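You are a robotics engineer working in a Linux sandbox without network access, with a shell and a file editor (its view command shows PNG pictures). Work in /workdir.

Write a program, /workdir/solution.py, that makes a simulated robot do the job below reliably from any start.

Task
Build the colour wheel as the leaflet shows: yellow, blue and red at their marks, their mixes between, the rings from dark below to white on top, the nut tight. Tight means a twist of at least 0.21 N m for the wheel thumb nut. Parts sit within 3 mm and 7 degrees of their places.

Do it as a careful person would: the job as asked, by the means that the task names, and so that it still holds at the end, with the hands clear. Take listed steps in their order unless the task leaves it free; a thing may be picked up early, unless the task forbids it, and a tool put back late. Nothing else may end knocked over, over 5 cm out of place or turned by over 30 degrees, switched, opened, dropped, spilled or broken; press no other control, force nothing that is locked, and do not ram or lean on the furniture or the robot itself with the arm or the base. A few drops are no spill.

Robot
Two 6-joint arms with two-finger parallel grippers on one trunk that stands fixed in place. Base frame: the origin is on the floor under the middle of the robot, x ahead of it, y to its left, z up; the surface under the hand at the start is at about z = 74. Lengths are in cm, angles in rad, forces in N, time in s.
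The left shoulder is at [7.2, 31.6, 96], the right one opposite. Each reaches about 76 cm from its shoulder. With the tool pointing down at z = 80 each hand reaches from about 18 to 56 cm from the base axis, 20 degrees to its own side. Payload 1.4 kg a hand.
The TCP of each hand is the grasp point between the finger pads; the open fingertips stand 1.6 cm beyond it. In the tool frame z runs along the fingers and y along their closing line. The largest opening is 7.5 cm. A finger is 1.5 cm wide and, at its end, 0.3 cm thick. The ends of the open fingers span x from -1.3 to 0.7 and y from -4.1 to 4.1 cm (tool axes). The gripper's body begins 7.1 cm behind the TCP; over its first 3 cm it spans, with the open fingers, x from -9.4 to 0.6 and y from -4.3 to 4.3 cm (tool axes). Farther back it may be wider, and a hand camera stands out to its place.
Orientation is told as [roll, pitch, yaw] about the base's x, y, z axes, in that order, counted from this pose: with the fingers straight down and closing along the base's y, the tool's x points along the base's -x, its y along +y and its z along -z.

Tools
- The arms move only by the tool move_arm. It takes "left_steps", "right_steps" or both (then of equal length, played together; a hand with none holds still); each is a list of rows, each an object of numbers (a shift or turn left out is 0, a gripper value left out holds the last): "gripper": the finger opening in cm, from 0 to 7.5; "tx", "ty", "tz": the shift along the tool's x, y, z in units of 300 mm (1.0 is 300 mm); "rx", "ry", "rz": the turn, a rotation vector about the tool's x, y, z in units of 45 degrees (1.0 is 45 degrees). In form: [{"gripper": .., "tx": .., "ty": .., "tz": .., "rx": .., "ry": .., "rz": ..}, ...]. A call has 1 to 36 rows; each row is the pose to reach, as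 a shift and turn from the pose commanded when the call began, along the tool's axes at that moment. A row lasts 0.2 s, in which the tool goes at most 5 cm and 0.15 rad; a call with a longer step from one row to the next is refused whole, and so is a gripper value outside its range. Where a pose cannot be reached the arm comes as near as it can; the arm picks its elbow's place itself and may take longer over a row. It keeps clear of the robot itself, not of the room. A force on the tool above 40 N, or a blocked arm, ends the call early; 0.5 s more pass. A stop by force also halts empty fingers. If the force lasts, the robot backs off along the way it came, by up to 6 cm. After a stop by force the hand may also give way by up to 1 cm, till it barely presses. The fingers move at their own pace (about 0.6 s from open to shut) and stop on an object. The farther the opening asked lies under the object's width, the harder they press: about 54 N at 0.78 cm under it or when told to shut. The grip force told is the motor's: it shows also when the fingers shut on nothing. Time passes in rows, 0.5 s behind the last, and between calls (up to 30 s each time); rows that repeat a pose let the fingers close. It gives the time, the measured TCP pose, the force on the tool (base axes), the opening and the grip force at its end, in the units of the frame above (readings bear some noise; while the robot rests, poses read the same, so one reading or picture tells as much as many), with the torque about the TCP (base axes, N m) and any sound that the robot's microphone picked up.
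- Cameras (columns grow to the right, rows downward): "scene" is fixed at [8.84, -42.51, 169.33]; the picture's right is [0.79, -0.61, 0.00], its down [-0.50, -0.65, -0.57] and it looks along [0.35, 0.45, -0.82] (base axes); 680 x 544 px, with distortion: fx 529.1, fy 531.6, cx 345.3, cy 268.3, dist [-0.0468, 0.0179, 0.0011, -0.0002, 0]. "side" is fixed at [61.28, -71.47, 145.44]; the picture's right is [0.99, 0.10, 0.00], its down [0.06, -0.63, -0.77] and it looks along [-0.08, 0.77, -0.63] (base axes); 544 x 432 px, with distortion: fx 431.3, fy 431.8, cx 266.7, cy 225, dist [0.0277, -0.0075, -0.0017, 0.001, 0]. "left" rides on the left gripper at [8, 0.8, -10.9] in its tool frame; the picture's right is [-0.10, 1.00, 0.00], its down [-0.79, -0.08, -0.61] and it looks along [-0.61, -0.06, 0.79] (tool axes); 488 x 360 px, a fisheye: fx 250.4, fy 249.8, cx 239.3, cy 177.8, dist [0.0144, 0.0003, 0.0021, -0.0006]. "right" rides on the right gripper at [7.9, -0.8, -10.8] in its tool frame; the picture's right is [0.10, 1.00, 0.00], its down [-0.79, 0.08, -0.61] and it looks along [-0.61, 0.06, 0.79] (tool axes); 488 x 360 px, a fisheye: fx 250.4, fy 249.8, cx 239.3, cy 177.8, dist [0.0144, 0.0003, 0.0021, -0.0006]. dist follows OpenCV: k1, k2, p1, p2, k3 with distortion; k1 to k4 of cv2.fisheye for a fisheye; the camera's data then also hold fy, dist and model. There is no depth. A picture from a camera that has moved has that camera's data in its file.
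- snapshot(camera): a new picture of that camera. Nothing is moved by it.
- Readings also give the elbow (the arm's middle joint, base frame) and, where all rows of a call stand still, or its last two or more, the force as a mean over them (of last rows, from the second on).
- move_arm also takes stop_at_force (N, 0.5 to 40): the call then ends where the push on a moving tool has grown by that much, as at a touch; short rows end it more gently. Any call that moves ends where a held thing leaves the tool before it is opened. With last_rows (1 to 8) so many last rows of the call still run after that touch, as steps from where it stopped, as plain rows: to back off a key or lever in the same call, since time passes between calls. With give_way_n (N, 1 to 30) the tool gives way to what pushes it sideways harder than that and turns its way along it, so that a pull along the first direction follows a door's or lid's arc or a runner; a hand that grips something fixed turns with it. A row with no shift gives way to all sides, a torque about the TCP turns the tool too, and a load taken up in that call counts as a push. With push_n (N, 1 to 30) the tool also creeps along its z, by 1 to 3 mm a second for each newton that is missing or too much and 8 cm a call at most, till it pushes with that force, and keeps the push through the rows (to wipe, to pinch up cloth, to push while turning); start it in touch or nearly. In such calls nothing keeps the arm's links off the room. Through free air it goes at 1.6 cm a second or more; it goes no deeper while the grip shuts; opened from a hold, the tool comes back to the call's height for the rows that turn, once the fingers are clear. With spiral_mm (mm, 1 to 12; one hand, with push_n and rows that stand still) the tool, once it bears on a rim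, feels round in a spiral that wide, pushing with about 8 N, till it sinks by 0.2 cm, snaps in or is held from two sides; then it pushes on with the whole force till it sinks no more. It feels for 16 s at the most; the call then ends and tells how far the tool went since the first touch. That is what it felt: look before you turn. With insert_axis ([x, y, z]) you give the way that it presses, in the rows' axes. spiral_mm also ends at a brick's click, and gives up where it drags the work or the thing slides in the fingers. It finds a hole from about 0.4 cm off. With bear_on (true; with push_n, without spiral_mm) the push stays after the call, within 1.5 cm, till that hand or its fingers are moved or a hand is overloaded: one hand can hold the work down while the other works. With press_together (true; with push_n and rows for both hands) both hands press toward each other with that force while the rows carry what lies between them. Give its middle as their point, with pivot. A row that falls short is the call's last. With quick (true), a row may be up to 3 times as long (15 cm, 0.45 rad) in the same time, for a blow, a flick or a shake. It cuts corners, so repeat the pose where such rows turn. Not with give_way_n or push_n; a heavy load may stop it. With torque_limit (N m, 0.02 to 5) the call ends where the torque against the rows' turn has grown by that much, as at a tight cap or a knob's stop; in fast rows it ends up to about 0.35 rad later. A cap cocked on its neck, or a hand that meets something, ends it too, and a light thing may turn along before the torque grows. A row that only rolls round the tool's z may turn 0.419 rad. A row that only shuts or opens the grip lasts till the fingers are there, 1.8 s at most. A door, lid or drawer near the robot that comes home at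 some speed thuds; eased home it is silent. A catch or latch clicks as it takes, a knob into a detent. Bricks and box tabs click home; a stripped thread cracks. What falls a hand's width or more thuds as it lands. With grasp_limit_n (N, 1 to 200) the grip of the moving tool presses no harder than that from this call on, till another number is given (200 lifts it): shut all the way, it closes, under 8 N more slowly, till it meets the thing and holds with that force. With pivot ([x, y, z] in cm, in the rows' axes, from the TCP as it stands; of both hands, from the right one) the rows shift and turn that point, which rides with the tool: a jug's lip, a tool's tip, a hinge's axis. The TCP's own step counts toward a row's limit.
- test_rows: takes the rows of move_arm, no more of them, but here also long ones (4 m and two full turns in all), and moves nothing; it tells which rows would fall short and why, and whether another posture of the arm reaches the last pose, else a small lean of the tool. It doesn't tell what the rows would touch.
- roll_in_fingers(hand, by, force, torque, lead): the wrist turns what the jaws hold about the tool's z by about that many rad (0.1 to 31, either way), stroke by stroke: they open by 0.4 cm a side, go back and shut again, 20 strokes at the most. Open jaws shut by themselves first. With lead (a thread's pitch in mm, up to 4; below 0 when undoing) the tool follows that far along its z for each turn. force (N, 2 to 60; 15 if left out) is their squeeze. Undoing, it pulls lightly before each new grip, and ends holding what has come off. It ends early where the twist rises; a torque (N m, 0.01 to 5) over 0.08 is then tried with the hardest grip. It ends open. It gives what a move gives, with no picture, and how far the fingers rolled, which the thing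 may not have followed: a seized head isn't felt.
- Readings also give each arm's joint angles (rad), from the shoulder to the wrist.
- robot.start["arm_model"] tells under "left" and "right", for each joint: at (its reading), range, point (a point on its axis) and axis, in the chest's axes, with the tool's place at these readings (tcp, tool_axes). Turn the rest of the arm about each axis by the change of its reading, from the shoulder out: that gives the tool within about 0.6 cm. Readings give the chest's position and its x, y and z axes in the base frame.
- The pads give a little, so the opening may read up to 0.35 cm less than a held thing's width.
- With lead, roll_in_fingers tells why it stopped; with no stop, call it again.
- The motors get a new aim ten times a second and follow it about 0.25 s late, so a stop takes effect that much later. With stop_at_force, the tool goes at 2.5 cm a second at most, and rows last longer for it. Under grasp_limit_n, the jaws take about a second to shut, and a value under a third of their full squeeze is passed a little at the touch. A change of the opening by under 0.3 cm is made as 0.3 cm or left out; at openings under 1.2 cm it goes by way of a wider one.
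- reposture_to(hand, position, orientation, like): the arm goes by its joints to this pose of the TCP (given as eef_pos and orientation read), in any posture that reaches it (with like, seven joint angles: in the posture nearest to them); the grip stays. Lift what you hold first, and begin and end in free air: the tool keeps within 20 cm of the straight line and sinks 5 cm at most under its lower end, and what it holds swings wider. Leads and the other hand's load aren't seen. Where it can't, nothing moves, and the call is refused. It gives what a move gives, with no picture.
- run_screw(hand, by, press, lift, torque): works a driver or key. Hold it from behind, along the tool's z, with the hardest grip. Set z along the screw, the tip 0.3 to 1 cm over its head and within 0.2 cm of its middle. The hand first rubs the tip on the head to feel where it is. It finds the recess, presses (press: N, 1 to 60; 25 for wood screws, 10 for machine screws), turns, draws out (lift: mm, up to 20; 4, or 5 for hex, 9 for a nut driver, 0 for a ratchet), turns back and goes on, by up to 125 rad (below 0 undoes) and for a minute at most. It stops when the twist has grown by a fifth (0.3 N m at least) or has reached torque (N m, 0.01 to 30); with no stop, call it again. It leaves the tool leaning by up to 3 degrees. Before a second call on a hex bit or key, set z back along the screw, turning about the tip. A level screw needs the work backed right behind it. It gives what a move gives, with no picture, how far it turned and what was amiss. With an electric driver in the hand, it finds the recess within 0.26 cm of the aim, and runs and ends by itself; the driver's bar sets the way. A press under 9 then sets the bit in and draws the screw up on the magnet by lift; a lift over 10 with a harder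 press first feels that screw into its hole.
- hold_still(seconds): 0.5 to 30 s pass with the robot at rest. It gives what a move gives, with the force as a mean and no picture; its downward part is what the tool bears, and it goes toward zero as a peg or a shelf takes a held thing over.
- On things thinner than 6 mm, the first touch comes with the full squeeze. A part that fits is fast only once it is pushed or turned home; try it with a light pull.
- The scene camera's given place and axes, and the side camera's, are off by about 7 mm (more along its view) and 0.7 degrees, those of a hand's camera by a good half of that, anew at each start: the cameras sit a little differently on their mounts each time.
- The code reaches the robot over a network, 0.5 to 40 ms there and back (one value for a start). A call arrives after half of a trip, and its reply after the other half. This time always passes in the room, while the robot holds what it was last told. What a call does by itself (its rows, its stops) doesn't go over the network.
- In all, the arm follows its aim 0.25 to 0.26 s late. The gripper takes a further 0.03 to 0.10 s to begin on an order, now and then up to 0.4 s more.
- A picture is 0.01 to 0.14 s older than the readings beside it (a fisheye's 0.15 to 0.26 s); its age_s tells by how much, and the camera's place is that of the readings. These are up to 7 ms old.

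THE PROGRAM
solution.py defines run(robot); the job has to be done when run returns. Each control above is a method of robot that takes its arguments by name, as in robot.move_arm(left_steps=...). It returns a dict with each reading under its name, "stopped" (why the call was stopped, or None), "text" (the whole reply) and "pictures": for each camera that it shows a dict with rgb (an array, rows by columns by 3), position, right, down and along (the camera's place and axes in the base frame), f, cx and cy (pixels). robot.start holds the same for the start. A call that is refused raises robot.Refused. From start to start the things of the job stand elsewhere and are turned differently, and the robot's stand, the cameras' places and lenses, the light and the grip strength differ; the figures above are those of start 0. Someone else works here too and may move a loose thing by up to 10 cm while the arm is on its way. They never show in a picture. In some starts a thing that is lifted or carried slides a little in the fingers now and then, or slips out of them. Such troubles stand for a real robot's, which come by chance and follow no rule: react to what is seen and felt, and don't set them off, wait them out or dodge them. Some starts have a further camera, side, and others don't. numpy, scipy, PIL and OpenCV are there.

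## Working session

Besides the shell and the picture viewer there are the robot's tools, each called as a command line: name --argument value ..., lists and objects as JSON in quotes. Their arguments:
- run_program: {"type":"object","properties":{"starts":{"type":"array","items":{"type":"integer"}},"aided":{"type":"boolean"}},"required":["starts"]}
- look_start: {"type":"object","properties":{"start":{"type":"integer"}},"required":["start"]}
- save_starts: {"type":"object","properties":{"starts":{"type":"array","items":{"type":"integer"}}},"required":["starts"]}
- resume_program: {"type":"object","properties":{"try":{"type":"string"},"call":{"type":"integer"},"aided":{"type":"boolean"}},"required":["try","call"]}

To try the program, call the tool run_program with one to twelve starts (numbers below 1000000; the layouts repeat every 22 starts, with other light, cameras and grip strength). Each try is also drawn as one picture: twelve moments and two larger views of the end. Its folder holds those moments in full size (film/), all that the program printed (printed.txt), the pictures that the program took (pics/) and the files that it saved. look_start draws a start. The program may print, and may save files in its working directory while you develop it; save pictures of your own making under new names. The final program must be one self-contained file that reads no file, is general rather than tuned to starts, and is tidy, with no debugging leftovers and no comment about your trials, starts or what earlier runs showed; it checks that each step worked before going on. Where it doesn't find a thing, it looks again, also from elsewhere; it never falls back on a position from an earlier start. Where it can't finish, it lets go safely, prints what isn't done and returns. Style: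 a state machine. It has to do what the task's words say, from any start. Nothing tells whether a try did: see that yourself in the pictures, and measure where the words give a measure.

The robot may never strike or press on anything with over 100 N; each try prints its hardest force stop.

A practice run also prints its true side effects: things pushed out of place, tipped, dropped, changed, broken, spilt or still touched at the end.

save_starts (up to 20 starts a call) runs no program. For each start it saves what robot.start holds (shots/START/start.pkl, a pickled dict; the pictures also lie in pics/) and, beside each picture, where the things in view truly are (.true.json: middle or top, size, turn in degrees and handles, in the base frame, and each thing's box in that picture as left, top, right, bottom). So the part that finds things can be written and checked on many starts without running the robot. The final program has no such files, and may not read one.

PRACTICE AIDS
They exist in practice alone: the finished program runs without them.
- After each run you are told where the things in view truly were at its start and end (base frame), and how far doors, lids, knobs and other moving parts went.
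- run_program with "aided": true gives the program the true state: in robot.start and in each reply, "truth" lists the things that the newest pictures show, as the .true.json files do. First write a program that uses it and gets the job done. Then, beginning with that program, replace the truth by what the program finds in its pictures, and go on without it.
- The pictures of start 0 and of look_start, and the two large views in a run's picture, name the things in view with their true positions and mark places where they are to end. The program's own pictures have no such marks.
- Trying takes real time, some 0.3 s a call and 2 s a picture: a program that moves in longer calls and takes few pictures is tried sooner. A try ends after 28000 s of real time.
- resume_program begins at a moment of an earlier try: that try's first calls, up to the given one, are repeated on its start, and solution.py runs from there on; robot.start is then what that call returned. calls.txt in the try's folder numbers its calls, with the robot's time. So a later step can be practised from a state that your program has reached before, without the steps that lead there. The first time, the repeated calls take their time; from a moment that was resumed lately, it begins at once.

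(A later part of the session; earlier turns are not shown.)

View /workdir/v/a.png

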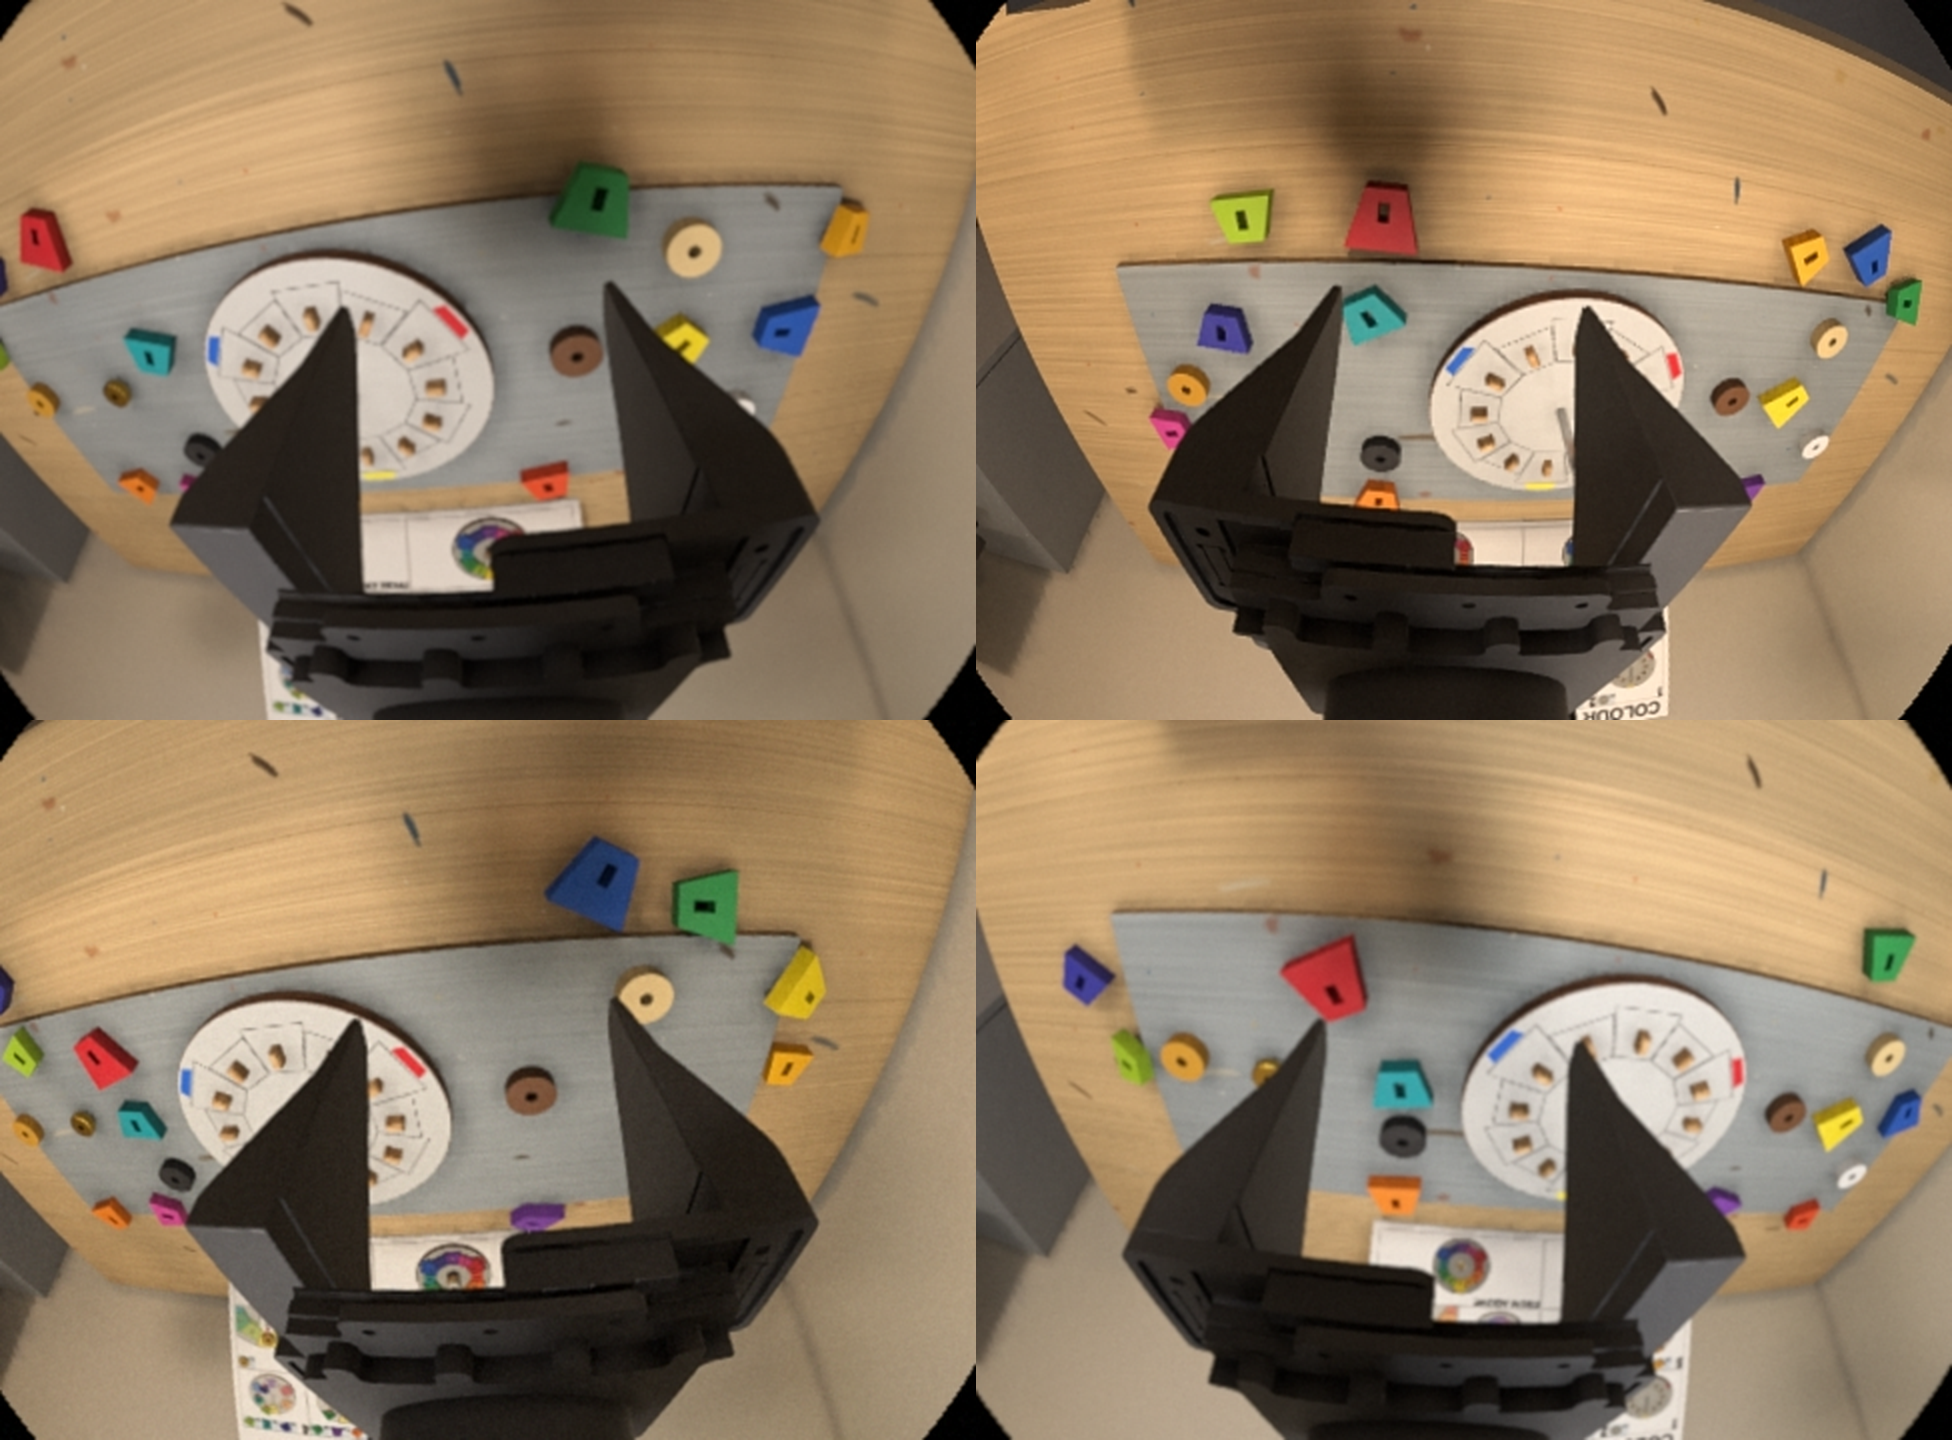

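```bash
cd /workdir/dev; cat > lib0.py <<'E'
import math, time, pickle
import numpy as np, cv2
from scipy.spatial.transform import Rotation as Rot
np.set_printoptions(precision=3,suppress=True,linewidth=170)
R0=np.diag([-1.,1.,-1.]); UP=np.array([0,0,1.])
def rv(v): return Rot.from_rotvec(np.asarray(v,float)).as_matrix()
def vr(R): return Rot.from_matrix(R).as_rotvec()
def Rz(a): return rv([0,0,a])
def Ry(a): return rv([0,a,0])
def Rx(a): return rv([a,0,0])
def unit(v): return np.asarray(v,float)/np.linalg.norm(v)
def wrap(a): return (a+np.pi)%(2*np.pi)-np.pi
D=np.pi/180
SH={'left':np.array([6.,30.,96.]),'right':np.array([6.,-30.,96.])}
LO=np.array([-2.583,-1.536,0.035,-1.536,0.035,-2.059]);HI=np.array([3.019,2.059,3.054,1.536,3.107,2.059])
L1=26.4;L2=math.hypot(24.5,6);B2=math.atan2(6,24.5)
def toolR(az,lean,roll=0.):
    return Rz(az)@Ry(-lean)@Rz(roll)@R0
def fk(h,q):
    """q: azimuth, shoulder, elbow, wrist pitch, wrist swing, roll (right arm signs)"""
    A=Rz(q[0]);p=SH[h]+A@[2,0,0]
    p=p+A@Ry(q[1])@[0,0,L1]
    A2=A@Ry(q[1]+q[2]-np.pi/2);p=p+A2@[24.5,0,6]
    A3=A@Ry(q[1]+q[2]+q[3]-np.pi);p=p+A3@[0,0,-7.4]
    A4=A3@Rx(-(q[4]-np.pi/2))@Rz(-q[5])
    return p+A4@[-4.4,0,-16.63],A4@R0
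def qof(h,j):
    j=np.array(j,float)[[0,1,3,4,5,6]]
    if h=='left': j=j*[-1,1,1,1,-1,-1]+[0,0,0,0,np.pi,0]
    return j
def jof(h,q):
    q=np.array(q,float)
    if h=='left': q=q*[-1,1,1,1,-1,-1]+[0,0,0,0,np.pi,0]
    return [q[0],q[1],0.,q[2],q[3],q[4],q[5]]
def ik(h,p,R):
    W=np.asarray(p)-R@[4.4,0,16.63]-SH[h]
    az=math.atan2(W[1],W[0]);A=Rz(az);W=A.T@W;M=A.T@R@R0
    z=M[:,2];pit=math.atan2(z[0],z[2]);sw=math.asin(np.clip(z[1],-1,1))
    N=(Ry(pit)@Rx(-sw)).T@M;roll=-math.atan2(N[1,0],N[0,0])
    J=W+Ry(pit)@[0,0,7.4]-[2,0,0];d=math.hypot(J[0],J[2])
    slack=L1+L2-d;d=min(d,L1+L2-1e-9)
    e=math.acos(np.clip((d*d-L1*L1-L2*L2)/(2*L1*L2),-1,1))
    s=math.atan2(J[0],J[2])-math.atan2(L2*math.sin(e),L1+L2*math.cos(e))
    q2=e+B2
    return np.array([az,s,q2,pit+np.pi-s-q2,sw+np.pi/2,roll]),slack
def margin(h,p,R):
    q,sl=ik(h,p,R)
    return min((q-LO)[1:].min(),(HI-q)[1:].min()),sl
class Bot:
    def __init__(s,robot):
        s.robot=robot;s.r=robot.start;s.log=[];s.n=0
        s.cmd={h:s.pose(h) for h in SH}
    def pose(s,h,r=None):
        r=r or s.r
        return np.array(r[h+'_eef_pos'],float),Rot.from_euler('xyz',r[h+'_orientation']).as_matrix()@R0
    def rows(s,h,path,grip=None):
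        p0,Rc=s.cmd[h];out=[]
        for p,R in path:
            t=Rc.T@(p-p0)/30;w=vr(Rc.T@R)/(np.pi/4)
            row=dict(tx=t[0],ty=t[1],tz=t[2],rx=w[0],ry=w[1],rz=w[2])
            row={k:float(v) for k,v in row.items()}
            if grip is not None: row['gripper']=float(grip)
            out.append(row)
        return out
    def line(s,h,p,R,step=3.,rstep=.12,n=1):
        p0,Rc=s.cmd[h];w=vr(Rc.T@R);p=np.asarray(p,float)
        n=max(n,int(np.ceil(max(np.linalg.norm(p-p0)/step,np.linalg.norm(w)/rstep))))
        return [(p0+(p-p0)*k/n,Rc@rv(w*k/n)) for k in range(1,n+1)]
    def play(s,h,path,grip=None,**kw):
        while path:
            part,path=path[:36],path[36:]
            s.r=s.robot.move_arm(**{h+'_steps':s.rows(h,part,grip)},**kw)
            s.cmd[h]=part[-1]
            if s.r['stopped']:
                print('STOP',s.r['stopped']);break
        return s.r
    def go(s,h,p,R,grip=None,step=3.,n=1,hold=0,**kw):
        path=s.line(h,p,R,step=step,n=n)
        s.play(h,path+[path[-1]]*hold,grip,**kw);s.show(h)
    def show(s,h):
        p,R=s.pose(h);pc,Rc=s.cmd[h]
        print(f"t={s.r['t']:.1f}",h,'p',p,'err',p-pc,'rerr',vr(R@Rc.T)/D,'F',s.r[h+'_ft_force'],'T',s.r[h+'_torque'],'op',s.r[h+'_opening'],s.r[h+'_finger_force'],'q',qof(h,s.r[h+'_joint angles']))
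    def snap(s,c,tag=''):
        r=s.robot.snapshot(camera=c);pic=r['pictures'][c]
        s.log.append(dict(tag=tag,cam=c,pic=dict(pic),r={k:v for k,v in r.items() if k!='pictures'},last={k:v for k,v in s.r.items() if k!='pictures'}))
        return pic
    def save(s): pickle.dump(s.log,open('log.pkl','wb'))
E
cat > t1.py <<'E'
from lib0 import *
for s in (0,5,14):
  S=pickle.load(open(f'../shots/{s}/start.pkl','rb'))
  for h in SH:
    q=qof(h,S[h+'_joint angles']);p,R=fk(h,q)
    print(p,S[h+'_eef_pos'],Rot.from_matrix(R@R0).as_euler('xyz'),S[h+'_orientation'],ik(h,p,R)[0]-q)
# reach at z=76.5 for lean
for lean in range(0,80,10):
  out=[]
  for roll in (0,45,90,115):
    best=0
    for r in np.arange(30,80,.1):
        m,sl=margin('right',[6+r,-30,76.5],toolR(0,lean*D,roll*D))
        if m>0 and sl>0.3: best=r
    out.append(round(best,1))
  print(lean,out)
E
python3 t1.py
cat > e1.py <<'E'
def run(robot):
    b=Bot(robot);h='left'
    print([a for a in dir(robot) if not a.startswith('_')])
    b.show(h)
    t0=time.time()
    b.go(h,[35,30,98],toolR(0,0))
    print(b.r['text']);print(list(b.r['pictures']),list(b.r), time.time()-t0)
    b.snap(h,'a');print(b.log[-1]['r'], time.time()-t0)
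    b.go(h,[45,18,92],toolR(-.3,0));b.snap(h,'b')
    b.go(h,[45,16,84],toolR(-.3,0),hold=2);b.snap(h,'c');b.snap('scene');b.snap('side')
    b.go(h,[40,16,84],toolR(-.3,.3),hold=2);b.snap(h,'d')
    b.go(h,[40,16,80],toolR(-.3,.6),hold=2);b.snap(h,'e')
    b.go(h,[44,16,90],toolR(-.3,.6),hold=2);b.snap(h,'f')
    b.go(h,[48,16,88],toolR(-.3,.6),hold=2);b.snap(h,'g');b.snap('scene');b.snap('side')
    b.go(h,[48,16,93],toolR(-.3,.4))
    b.go(h,[44,36,90],toolR(0,0),hold=2);b.snap(h,'h')
    b.go(h,[44,36,82],toolR(0,0),hold=2);b.snap(h,'i')
    b.go(h,[44,36,90],toolR(0,0))
    b.go(h,[37,34,82],toolR(0,0),hold=2);b.snap(h,'j')
    b.go(h,[37,34,90],toolR(0,0))
    b.go(h,[50,36,82],toolR(0,0.3),hold=2);b.snap(h,'k')
    b.go(h,[44,36,96],toolR(0,0),grip=0,hold=2);b.snap(h,'l')
    h='right'
    b.go(h,[48,-12,90],toolR(.3,.3),hold=2);b.snap(h,'m')
    b.go(h,[52,-11,81],toolR(.3,.4),hold=2);b.snap(h,'n')
    b.go(h,[50,-12,80],toolR(.3,.6),hold=2);b.snap(h,'o');b.snap('scene');b.snap('side')
    b.go(h,[48,-12,90],toolR(.3,.3),hold=2)
    print(time.time()-t0)
    b.save()
E
cat lib0.py e1.py > ../solution.py
```

```text
[ 18.722  53.041 102.493] [18.75, 53.02, 102.49] [0.012 0.009 0.016] [0.012, 0.009, 0.016] [ 0. -0.  0. -0.  0. -0.]
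[ 30.524 -37.548  96.847] [30.52, -37.54, 96.83] [-0.009  0.036 -0.016] [-0.009, 0.038, -0.016] [ 0. -0.  0. -0.  0.  0.]
[34.518 19.828 97.132] [34.53, 19.79, 97.12] [ 0.005 -0.017 -0.007] [0.004, -0.018, -0.007] [ 0.  0.  0. -0.  0.  0.]
[ 29.253 -42.005 101.542] [29.24, -42.04, 101.57] [-0.015  0.014 -0.015] [-0.014, 0.014, -0.016] [ 0. -0.  0.  0.  0.  0.]
[27.434 44.075 96.733] [27.44, 44.05, 96.73] [0.003 0.037 0.015] [0.002, 0.037, 0.014] [ 0.  0. -0.  0.  0.  0.]
[ 28.978 -16.396 100.355] [29.01, -16.43, 100.37] [ 0.02  -0.005  0.011] [0.019, -0.005, 0.009] [ 0.  0. -0.  0.  0. -0.]
0 [np.float64(48.7), np.float64(49.9), np.float64(52.9), np.float64(54.8)]
10 [np.float64(52.9), np.float64(54.1), np.float64(57.1), np.float64(59.0)]
20 [np.float64(57.2), np.float64(58.3), np.float64(61.2), np.float64(63.0)]
30 [np.float64(61.4), np.float64(62.4), np.float64(65.1), np.float64(66.8)]
40 [np.float64(65.3), np.float64(66.2), np.float64(68.5), np.float64(70.0)]
50 [np.float64(68.8), np.float64(69.6), np.float64(71.4), np.float64(72.4)]
60 [np.float64(71.8), np.float64(72.2), np.float64(73.4), np.float64(74.1)]
70 [np.float64(73.8), np.float64(74.0), np.float64(74.4), np.float64(74.7)]
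```

run_program --starts '[0]' --aided true

```text
start 0: the program ran to its end; ended at 34 s after 40 calls; force stops 0; side effects: none; picture: runs/002_start0/film.png
truly, at the start (base frame, cm): wheel base middle [54.0, 16.0, 80.8], turned -90.0 degrees; yellow colour block middle [54.2, 51.3, 76.1], turned 60.0 degrees; lime colour block middle [45.1, -10.4, 76.1], turned -123.0 degrees; green colour block middle [44.3, 36.1, 76.1], turned -56.0 degrees; teal colour block middle [34.7, -8.3, 74.9], turned -139.0 degrees; blue colour block middle [35.8, 33.6, 74.9], turned 66.0 degrees; indigo colour block middle [46.8, -31.4, 74.9], turned 123.0 degrees; violet colour block middle [62.5, 34.2, 76.1], turned -42.0 degrees; magenta colour block middle [70.1, -5.7, 76.1], turned -76.0 degrees; red colour block middle [49.7, -1.9, 76.1], turned 168.0 degrees; vermilion colour block middle [72.4, 49.9, 75.8], turned 81.0 degrees; orange colour block middle [66.8, -25.0, 76.1], turned 55.0 degrees; amber colour block middle [37.5, 56.7, 75.5], turned -34.0 degrees; black tone ring middle [62.0, -4.0, 76.0], turned -90.0 degrees; umber tone ring middle [53.0, 36.0, 76.0], turned -90.0 degrees; ochre tone ring middle [54.1, -18.8, 76.0], turned -171.0 degrees
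truly, at the end (base frame, cm): wheel base middle [54.0, 16.0, 80.8], turned -90.0 degrees; yellow colour block middle [54.2, 51.3, 76.1], turned 60.0 degrees; lime colour block middle [44.5, -11.0, 76.1], turned -123.0 degrees; green colour block middle [44.3, 36.1, 76.1], turned -56.0 degrees; teal colour block middle [34.7, -8.3, 74.9], turned -139.0 degrees; blue colour block middle [35.8, 33.6, 74.9], turned 66.0 degrees; indigo colour block middle [46.8, -31.4, 74.9], turned 123.0 degrees; violet colour block middle [62.5, 34.2, 76.1], turned -42.0 degrees; magenta colour block middle [70.1, -5.7, 76.1], turned -76.0 degrees; red colour block middle [49.7, -1.9, 76.1], turned 168.0 degrees; vermilion colour block middle [72.4, 49.9, 75.8], turned 81.0 degrees; orange colour block middle [66.8, -25.0, 76.1], turned 55.0 degrees; amber colour block middle [37.5, 56.7, 75.5], turned -34.0 degrees; black tone ring middle [62.0, -4.0, 76.0], turned -90.0 degrees; umber tone ring middle [53.0, 36.0, 76.0], turned -90.0 degrees; ochre tone ring middle [54.1, -18.8, 76.0], turned -171.0 degrees
rr [-0.18 -0.07 -1.17] rerr [0.246 0.644 0.433] F [-0.5, -0.1, -0.8] T [0.0, -0.02, 0.04] op 7.5 0.0 q [-0.367  0.222  2.019  0.314  1.529 -0.061]
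t=12.2 left p [47.21 16.17 87.95] err [-0.79  0.17 -0.05] rerr [0.519 0.56  0.626] F [-2.9, -0.6, 0.1] T [0.01, 0.01, 0.03] op 7.5 0.1 q [-0.332  0.34   1.899  0.312  1.543 -0.033]
t=13.3 left p [49.42 15.37 94.48] err [ 1.42 -0.63  1.48] rerr [-1.528 -5.884  0.526] F [-1.8, -0.2, -0.6] T [0.0, -0.04, 0.0] op 7.5 0.1 q [-0.33   0.426  1.48   0.73   1.549 -0.031]
t=15.6 left p [44.08 35.87 90.43] err [ 0.08 -0.13  0.43] rerr [ 0.124 -1.489  0.746] F [-3.4, -0.2, -0.8] T [0.04, -0.03, 0.04] op 7.5 0.0 q [0.14  0.614 1.316 1.185 1.573 0.127]
t=17.2 left p [44.09 35.88 83.09] err [ 0.09 -0.12  1.09] rerr [-0.055 -0.401  0.515] F [0.0, 0.9, 1.1] T [0.01, 0.03, 0.01] op 7.5 0.1 q [0.14  0.707 1.464 0.963 1.573 0.129]
t=18.3 left p [44.49 35.96 88.6 ] err [ 0.49 -0.04 -1.4 ] rerr [-0.115 -0.001  0.573] F [1.2, -0.3, 0.3] T [0.0, -0.07, 0.05] op 7.5 0.2 q [0.14  0.67  1.302 1.169 1.573 0.129]
t=20.1 left p [36.34 34.23 81.51] err [-0.66  0.23 -0.49] rerr [-0.507  2.58  -0.389] F [1.6, 0.2, -2.1] T [-0.01, 0.01, -0.04] op 7.5 0.0 q [0.122 0.511 1.874 0.801 1.575 0.127]
t=21.2 left p [37.33 34.29 88.83] err [ 0.33  0.29 -1.17] rerr [-0.115 -0.171 -0.401] F [1.0, 0.2, -1.0] T [0.02, -0.02, -0.04] op 7.5 0.0 q [0.12  0.382 1.735 1.021 1.575 0.126]
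t=23.4 left p [49.08 35.68 82.34] err [-0.92 -0.32  0.34] rerr [ 0.61   1.372 -0.337] F [-2.1, -0.5, 0.2] T [0.01, 0.05, 0.02] op 7.5 0.1 q [0.129 0.656 1.574 0.637 1.597 0.131]
t=25.5 left p [44.23 35.41 95.04] err [ 0.23 -0.59 -0.96] rerr [-0.688  0.114  0.173] F [-0.2, -0.3, -0.7] T [-0.02, -0.04, 0.02] op 0.0 37.6 q [0.131 0.646 1.086 1.412 1.582 0.127]
t=28.7 right p [ 47.22 -12.32  90.39] err [-0.78 -0.32  0.39] rerr [0.373 1.378 0.745] F [-1.6, -2.6, 0.2] T [-0.01, 0.07, 0.06] op 7.5 0.0 q [0.4   0.62  1.304 0.939 1.581 0.089]
t=30.5 right p [ 52.08 -10.58  82.28] err [0.08 0.42 1.28] rerr [ 1.058 -0.392  0.385] F [1.1, 0.5, 0.8] T [0.01, 0.07, 0.0] op 7.5 0.1 q [0.398 0.787 1.372 0.571 1.592 0.089]
t=31.8 right p [ 49.29 -11.9   78.66] err [-0.71  0.1  -1.34] rerr [-0.009  2.993  0.16 ] F [1.9, 0.5, -0.9] T [0.0, 0.0, 0.03] op 7.5 0.1 q [0.401 0.658 1.81  0.124 1.609 0.091]
t=33.7 right p [ 48.34 -12.19  90.04] err [ 0.34 -0.19  0.04] rerr [ 0.254 -1.181  0.251] F [-1.7, -0.3, -0.1] T [0.01, -0.01, 0.02] op 7.5 0.1 q [0.401 0.628 1.307 0.887 1.604 0.091]
42.43913245201111
```

```bash
cd /workdir; ls runs/002_start0 runs/002_start0/pics; head -c 5000 runs/002_start0/printed.txt; head -20 runs/002_start0/calls.txt
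```

```text
runs/002_start0:
calls.txt
film
film.png
log.pkl
pics
printed.txt
solution.py

runs/002_start0/pics:
000_left.json
000_left.png
000_right.json
000_right.png
000_scene.json
000_scene.png
000_side.json
000_side.png
002_left.json
002_left.png
004_left.json
004_left.png
007_left.json
007_left.png
008_scene.json
008_scene.png
009_side.json
009_side.png
011_left.json
011_left.png
013_left.json
013_left.png
015_left.json
015_left.png
018_left.json
018_left.png
019_scene.json
019_scene.png
020_side.json
020_side.png
023_left.json
023_left.png
025_left.json
025_left.png
029_left.json
029_left.png
033_left.json
033_left.png
035_left.json
035_left.png
038_right.json
038_right.png
040_right.json
040_right.png
042_right.json
042_right.png
043_scene.json
043_scene.png
044_side.json
044_side.png
['Refused', 'start']
t=0.0 left p [ 18.75  53.02 102.49] err [0. 0. 0.] rerr [0. 0. 0.] F [-0.2, -0.5, -0.4] T [-0.03, -0.03, 0.02] op 7.5 0.0 q [0.925 0.068 1.578 1.492 1.557 0.909]
t=2.6 left p [33.94 30.21 98.07] err [-1.06  0.21  0.07] rerr [-0.155  1.492 -1.315] F [-1.4, 0.7, -0.3] T [0.01, 0.05, -0.03] op 7.5 0.1 q [0.005 0.22  1.583 1.365 1.575 0.028]
t: 2.6
left_eef_pos: [33.94, 30.21, 98.07]
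left_orientation: [-0.003, 0.026, -0.023]
left_ft_force: [-1.4, 0.7, -0.3]
left_torque: [0.01, 0.05, -0.03]
left_opening: 7.5
left_finger_force: 0.1
left_joint angles: [-0.005, 0.22, 0.0, 1.583, 1.365, 1.567, -0.028]
left_elbow: [13.79, 30.0, 121.8]
right_eef_pos: [30.52, -37.54, 96.83]
right_orientation: [-0.009, 0.038, -0.016]
right_ft_force: [0.3, 0.0, -1.6]
right_torque: [0.01, -0.01, 0.0]
right_opening: 7.5
right_finger_force: 0.1
right_joint angles: [-0.248, 0.134, 0.0, 1.735, 1.307, 1.588, -0.232]
right_elbow: [11.4, -31.4, 122.21]
left joints allow a turn about the tool's z of: [2.094, -2.094]
chest position: [-0.01, -0.01, 95.99]
chest axes: [[1.0, 0.0, 0.0], [0.0, 1.0, 0.0], [0.0, 0.0, 1.0]]
[] ['stopped', 'text', 't', 'left_eef_pos', 'left_orientation', 'left_ft_force', 'left_torque', 'left_opening', 'left_finger_force', 'left_joint angles', 'left_elbow', 'right_eef_pos', 'right_orientation', 'right_ft_force', 'right_torque', 'right_opening', 'right_finger_force', 'right_joint angles', 'right_elbow', "left joints allow a turn about the tool's z of", 'chest position', 'chest axes', 'truth', 'pictures'] 2.0758767127990723
{'stopped': None, 'text': 'taken', 'taken': '', 'truth': [{'name': 'wheel base', 'centre': [54.0, 16.0, 80.8], 'size': [26.0, 26.0, 11.2], 'yaw': -90.0, 'tilt': 0, 'foot_top_z': [75.2, 86.4]}, {'name': 'yellow colour block', 'centre': [54.2, 51.3, 76.1], 'size': [6.0, 5.3, 1.8], 'yaw': 60.0, 'tilt': 0, 'foot_top_z': [75.2, 77.0]}, {'name': 'lime colour block', 'centre': [45.1, -10.4, 76.1], 'size': [5.3, 3.9, 1.8], 'yaw': -123.0, 'tilt': 0, 'foot_top_z': [75.2, 77.0]}, {'name': 'green colour block', 'centre': [44.3, 36.1, 76.1], 'size': [5.6, 4.6, 1.8], 'yaw': -56.0, 'tilt': 0, 'foot_top_z': [75.2, 77.0]}, {'name': 'teal colour block', 'centre':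 [34.7, -8.3, 74.9], 'size': [5.3, 3.9, 1.8], 'yaw': -139.0, 'tilt': 0, 'foot_top_z': [74.0, 75.8]}, {'name': 'blue colour block', 'centre': [35.8, 33.6, 74.9], 'size': [6.0, 5.3, 1.8], 'yaw': 66.0, 'tilt': 0, 'foot_top_z': [74.0, 75.8]}, {'name': 'indigo colour block', 'centre': [46.8, -31.4, 74.9], 'size': [5.3, 3.9, 1.8], 'yaw': 123.0, 'tilt': 0, 'foot_top_z': [74.0, 75.8]}, {'name': 'violet colour block', 'centre': [62.5, 34.2, 76.1], 'size': [5.6, 4.6, 1.8], 'yaw': -42.0, 'tilt': 0, 'foot_top_z': [75.2, 77.0]}, {'name': 'magenta colour block', 'centre': [70.1, -5.7, 76.1], 'size': [5.3, 3.9, 1.8], 'yaw': -76.0, 'tilt': 0, 'foot_top_z': [75.2, 77.0]}, {'name': 'red colour block', 'centre': [49.7, -1.9, 76.1], 'size': [6.0, 5.3, 1.8], 'yaw': 168.0, 'tilt': 0, 'foot_top_z': [75.2, 77.0]}, {'name': 'vermilion colour block', 'centre': [72.4, 49.9, 75.8], 'size': [5.3, 3.9, 1.8], 'yaw': 81.0, 'tilt': 26, 'foot_top_z': [73.9, 77.6]}, {'name': 'orange colour block', 'centre': [66.8, -25.0, 76.1], 'size': [5.6, 4.6, 1.8], 'yaw': 55.0, 'tilt': 0, 'foot_top_z': [75.2, 77.0]}, {'name': 'amber colour block', 'centre': [37.5, 56.7, 75.5], 'size': [5.3, 3.9, 1.8], 'yaw': -34.0, 'tilt': 16, 'foot_top_z': [73.8, 77.3]}, {'name': 'black tone ring', 'centre': [62.0, -4.0, 76.0], 'size': [4.4, 4.4, 1.6], 'yaw': -90.0, 'tilt': 0, 'foot_top_z': [75.2, 76.8]}, {'name': 'umber tone ring', 'centre': [53.0, 36.0, 76.0], 'size': [4.4, 4.4, 1.6], 'yaw': -90.0, 'tilt': 0, 'foot_top_z': [75.2, 76.8]}, {'name': 'ochre tone ring', 'centre': [54.1, -18.8, 76.0], 'size': [4.4, 4.4, 1.6], 'yaw': -171.0, 'tilt': 0, 'foot_top_z': [75.2, 76.8]}]} 2.6812126636505127
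t=4.3 left p [45.18 17.98 92.28] err [ 0.18 -0.02  0.28] rerr [-0.961 -1.384  0.451] F [-2.9, 0.5, -1.4] T [0.02, -0.04, -0.01] op 7.5 0.1 q [-0.293  0.723  1.063  1.326  1.58  -0.002]
t=5.9 left p [45.06 16.21 85.18] err [0.06 0.21 1.18] rerr [-0.79  -0.412 -0.519] F [0.1, 0.0, 0.7] T [0.01, 0.05, -0.04] op 7.5 0.0 q [-0.333  0.798  1.222  1.112  1.58  -0.024]
t=7.5 left p [39.53 16.3  83.23] err [-0.47  0.3  -0.77] rerr [ 0.158  2.532 -0.574] F [2.2, 0.4, 0.3] T [0.02, 0.05, 0.01] op 7.5 0.0 q [-0.382  0.41   1.925  0.55   1.562 -0.073]
t=9.1 left p [39.45 16.35 79.19] err [-0.55  0.35 -0.81] rerr [ 0.775  2.459 -0.63 ] F [1.4, 0.1, -0.8] T [0.01, 0.03, -0.02] op 7.5 0.0 q [-0.4    0.333  2.332 -0.077  1.524 -0.075]
t=10.9 left p [43.82 15.93 88.83] err [-0.18 -0.07 -1.17] rerr [0.246 0.644 0.433] F [-0.5, -0.1, -0.8] T [0.0, -0.02, 0.04] op 7.5 0.0 q [-0.367  0.222  2.019  0.314  1.529 -0.061]
t=12.2 left p [47.21 16.17 87.95] err [-0.79  0.17 -0.05] rerr [0.519 0.56  0.626] F [-2.9, -0.6, 0.1] T [0.01, 0.01, 0.03] op 7.5 0.1 q [-0.332  0.34   1.899  0.312  1.543 -0.033]
t=13.3 left p [49.42 15.37 94.48] err [ 1.1 2.6 s move_arm
2 2.6 s snapshot
3 4.3 s move_arm
4 4.3 s snapshot
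5 5.9 s move_arm
6 5.9 s snapshot
7 5.9 s snapshot
8 6.0 s snapshot
9 7.5 s move_arm
10 7.5 s snapshot
11 9.1 s move_arm
12 9.1 s snapshot
13 10.9 s move_arm
14 10.9 s snapshot
15 12.2 s move_arm
16 12.2 s snapshot
17 12.3 s snapshot
18 12.3 s snapshot
19 13.3 s move_arm
20 15.6 s move_arm
```

View /workdir/runs/002_start0/film.png

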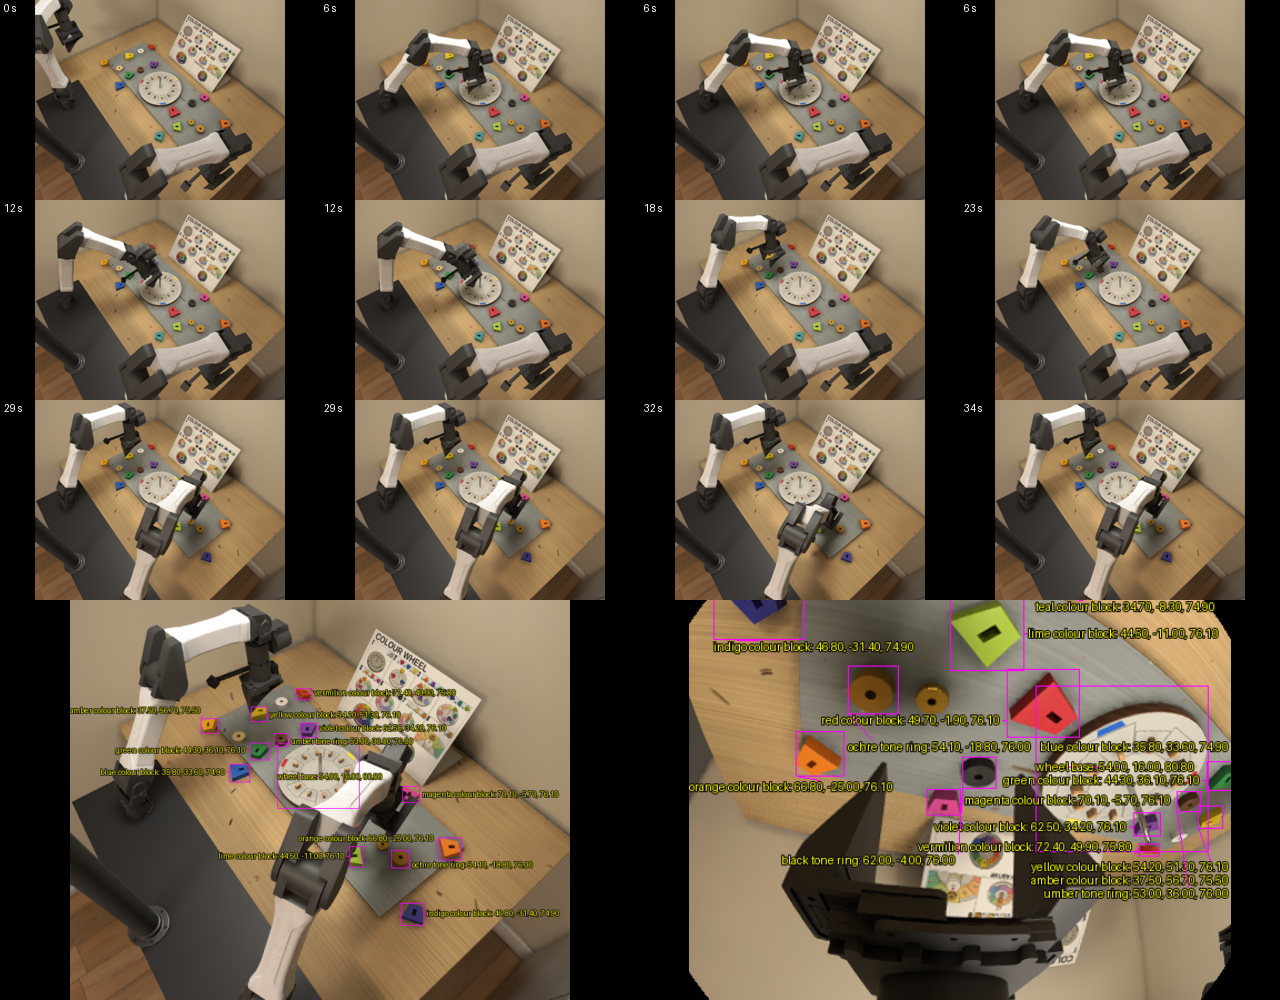

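```bash
cd /workdir; cat > dev/mont.py <<'E'
import sys
from PIL import Image,ImageDraw
# usage: mont.py out cols scale files...
out,cols,sc=sys.argv[1],int(sys.argv[2]),float(sys.argv[3]);fs=sys.argv[4:]
ims=[Image.open(f).convert('RGB') for f in fs]
w=int(max(i.width for i in ims)*sc);h=int(max(i.height for i in ims)*sc)
W=Image.new('RGB',(w*cols,h*((len(ims)+cols-1)//cols)))
for k,(i,f) in enumerate(zip(ims,fs)):
    i=i.resize((int(i.width*sc),int(i.height*sc)),Image.LANCZOS);ImageDraw.Draw(i).text((3,3),f.split('/')[-1],fill=(0,255,0))
    W.paste(i,(w*(k%cols),h*(k//cols)))
W.save(out)
E
P=runs/002_start0/pics; python3 dev/mont.py v/a.png 2 2 $P/007_left.png $P/013_left.png $P/015_left.png $P/018_left.png;  python3 dev/mont.py v/b.png 2 2 $P/025_left.png $P/035_left.png $P/040_right.png $P/042_right.png
```

```text
(no output)
```

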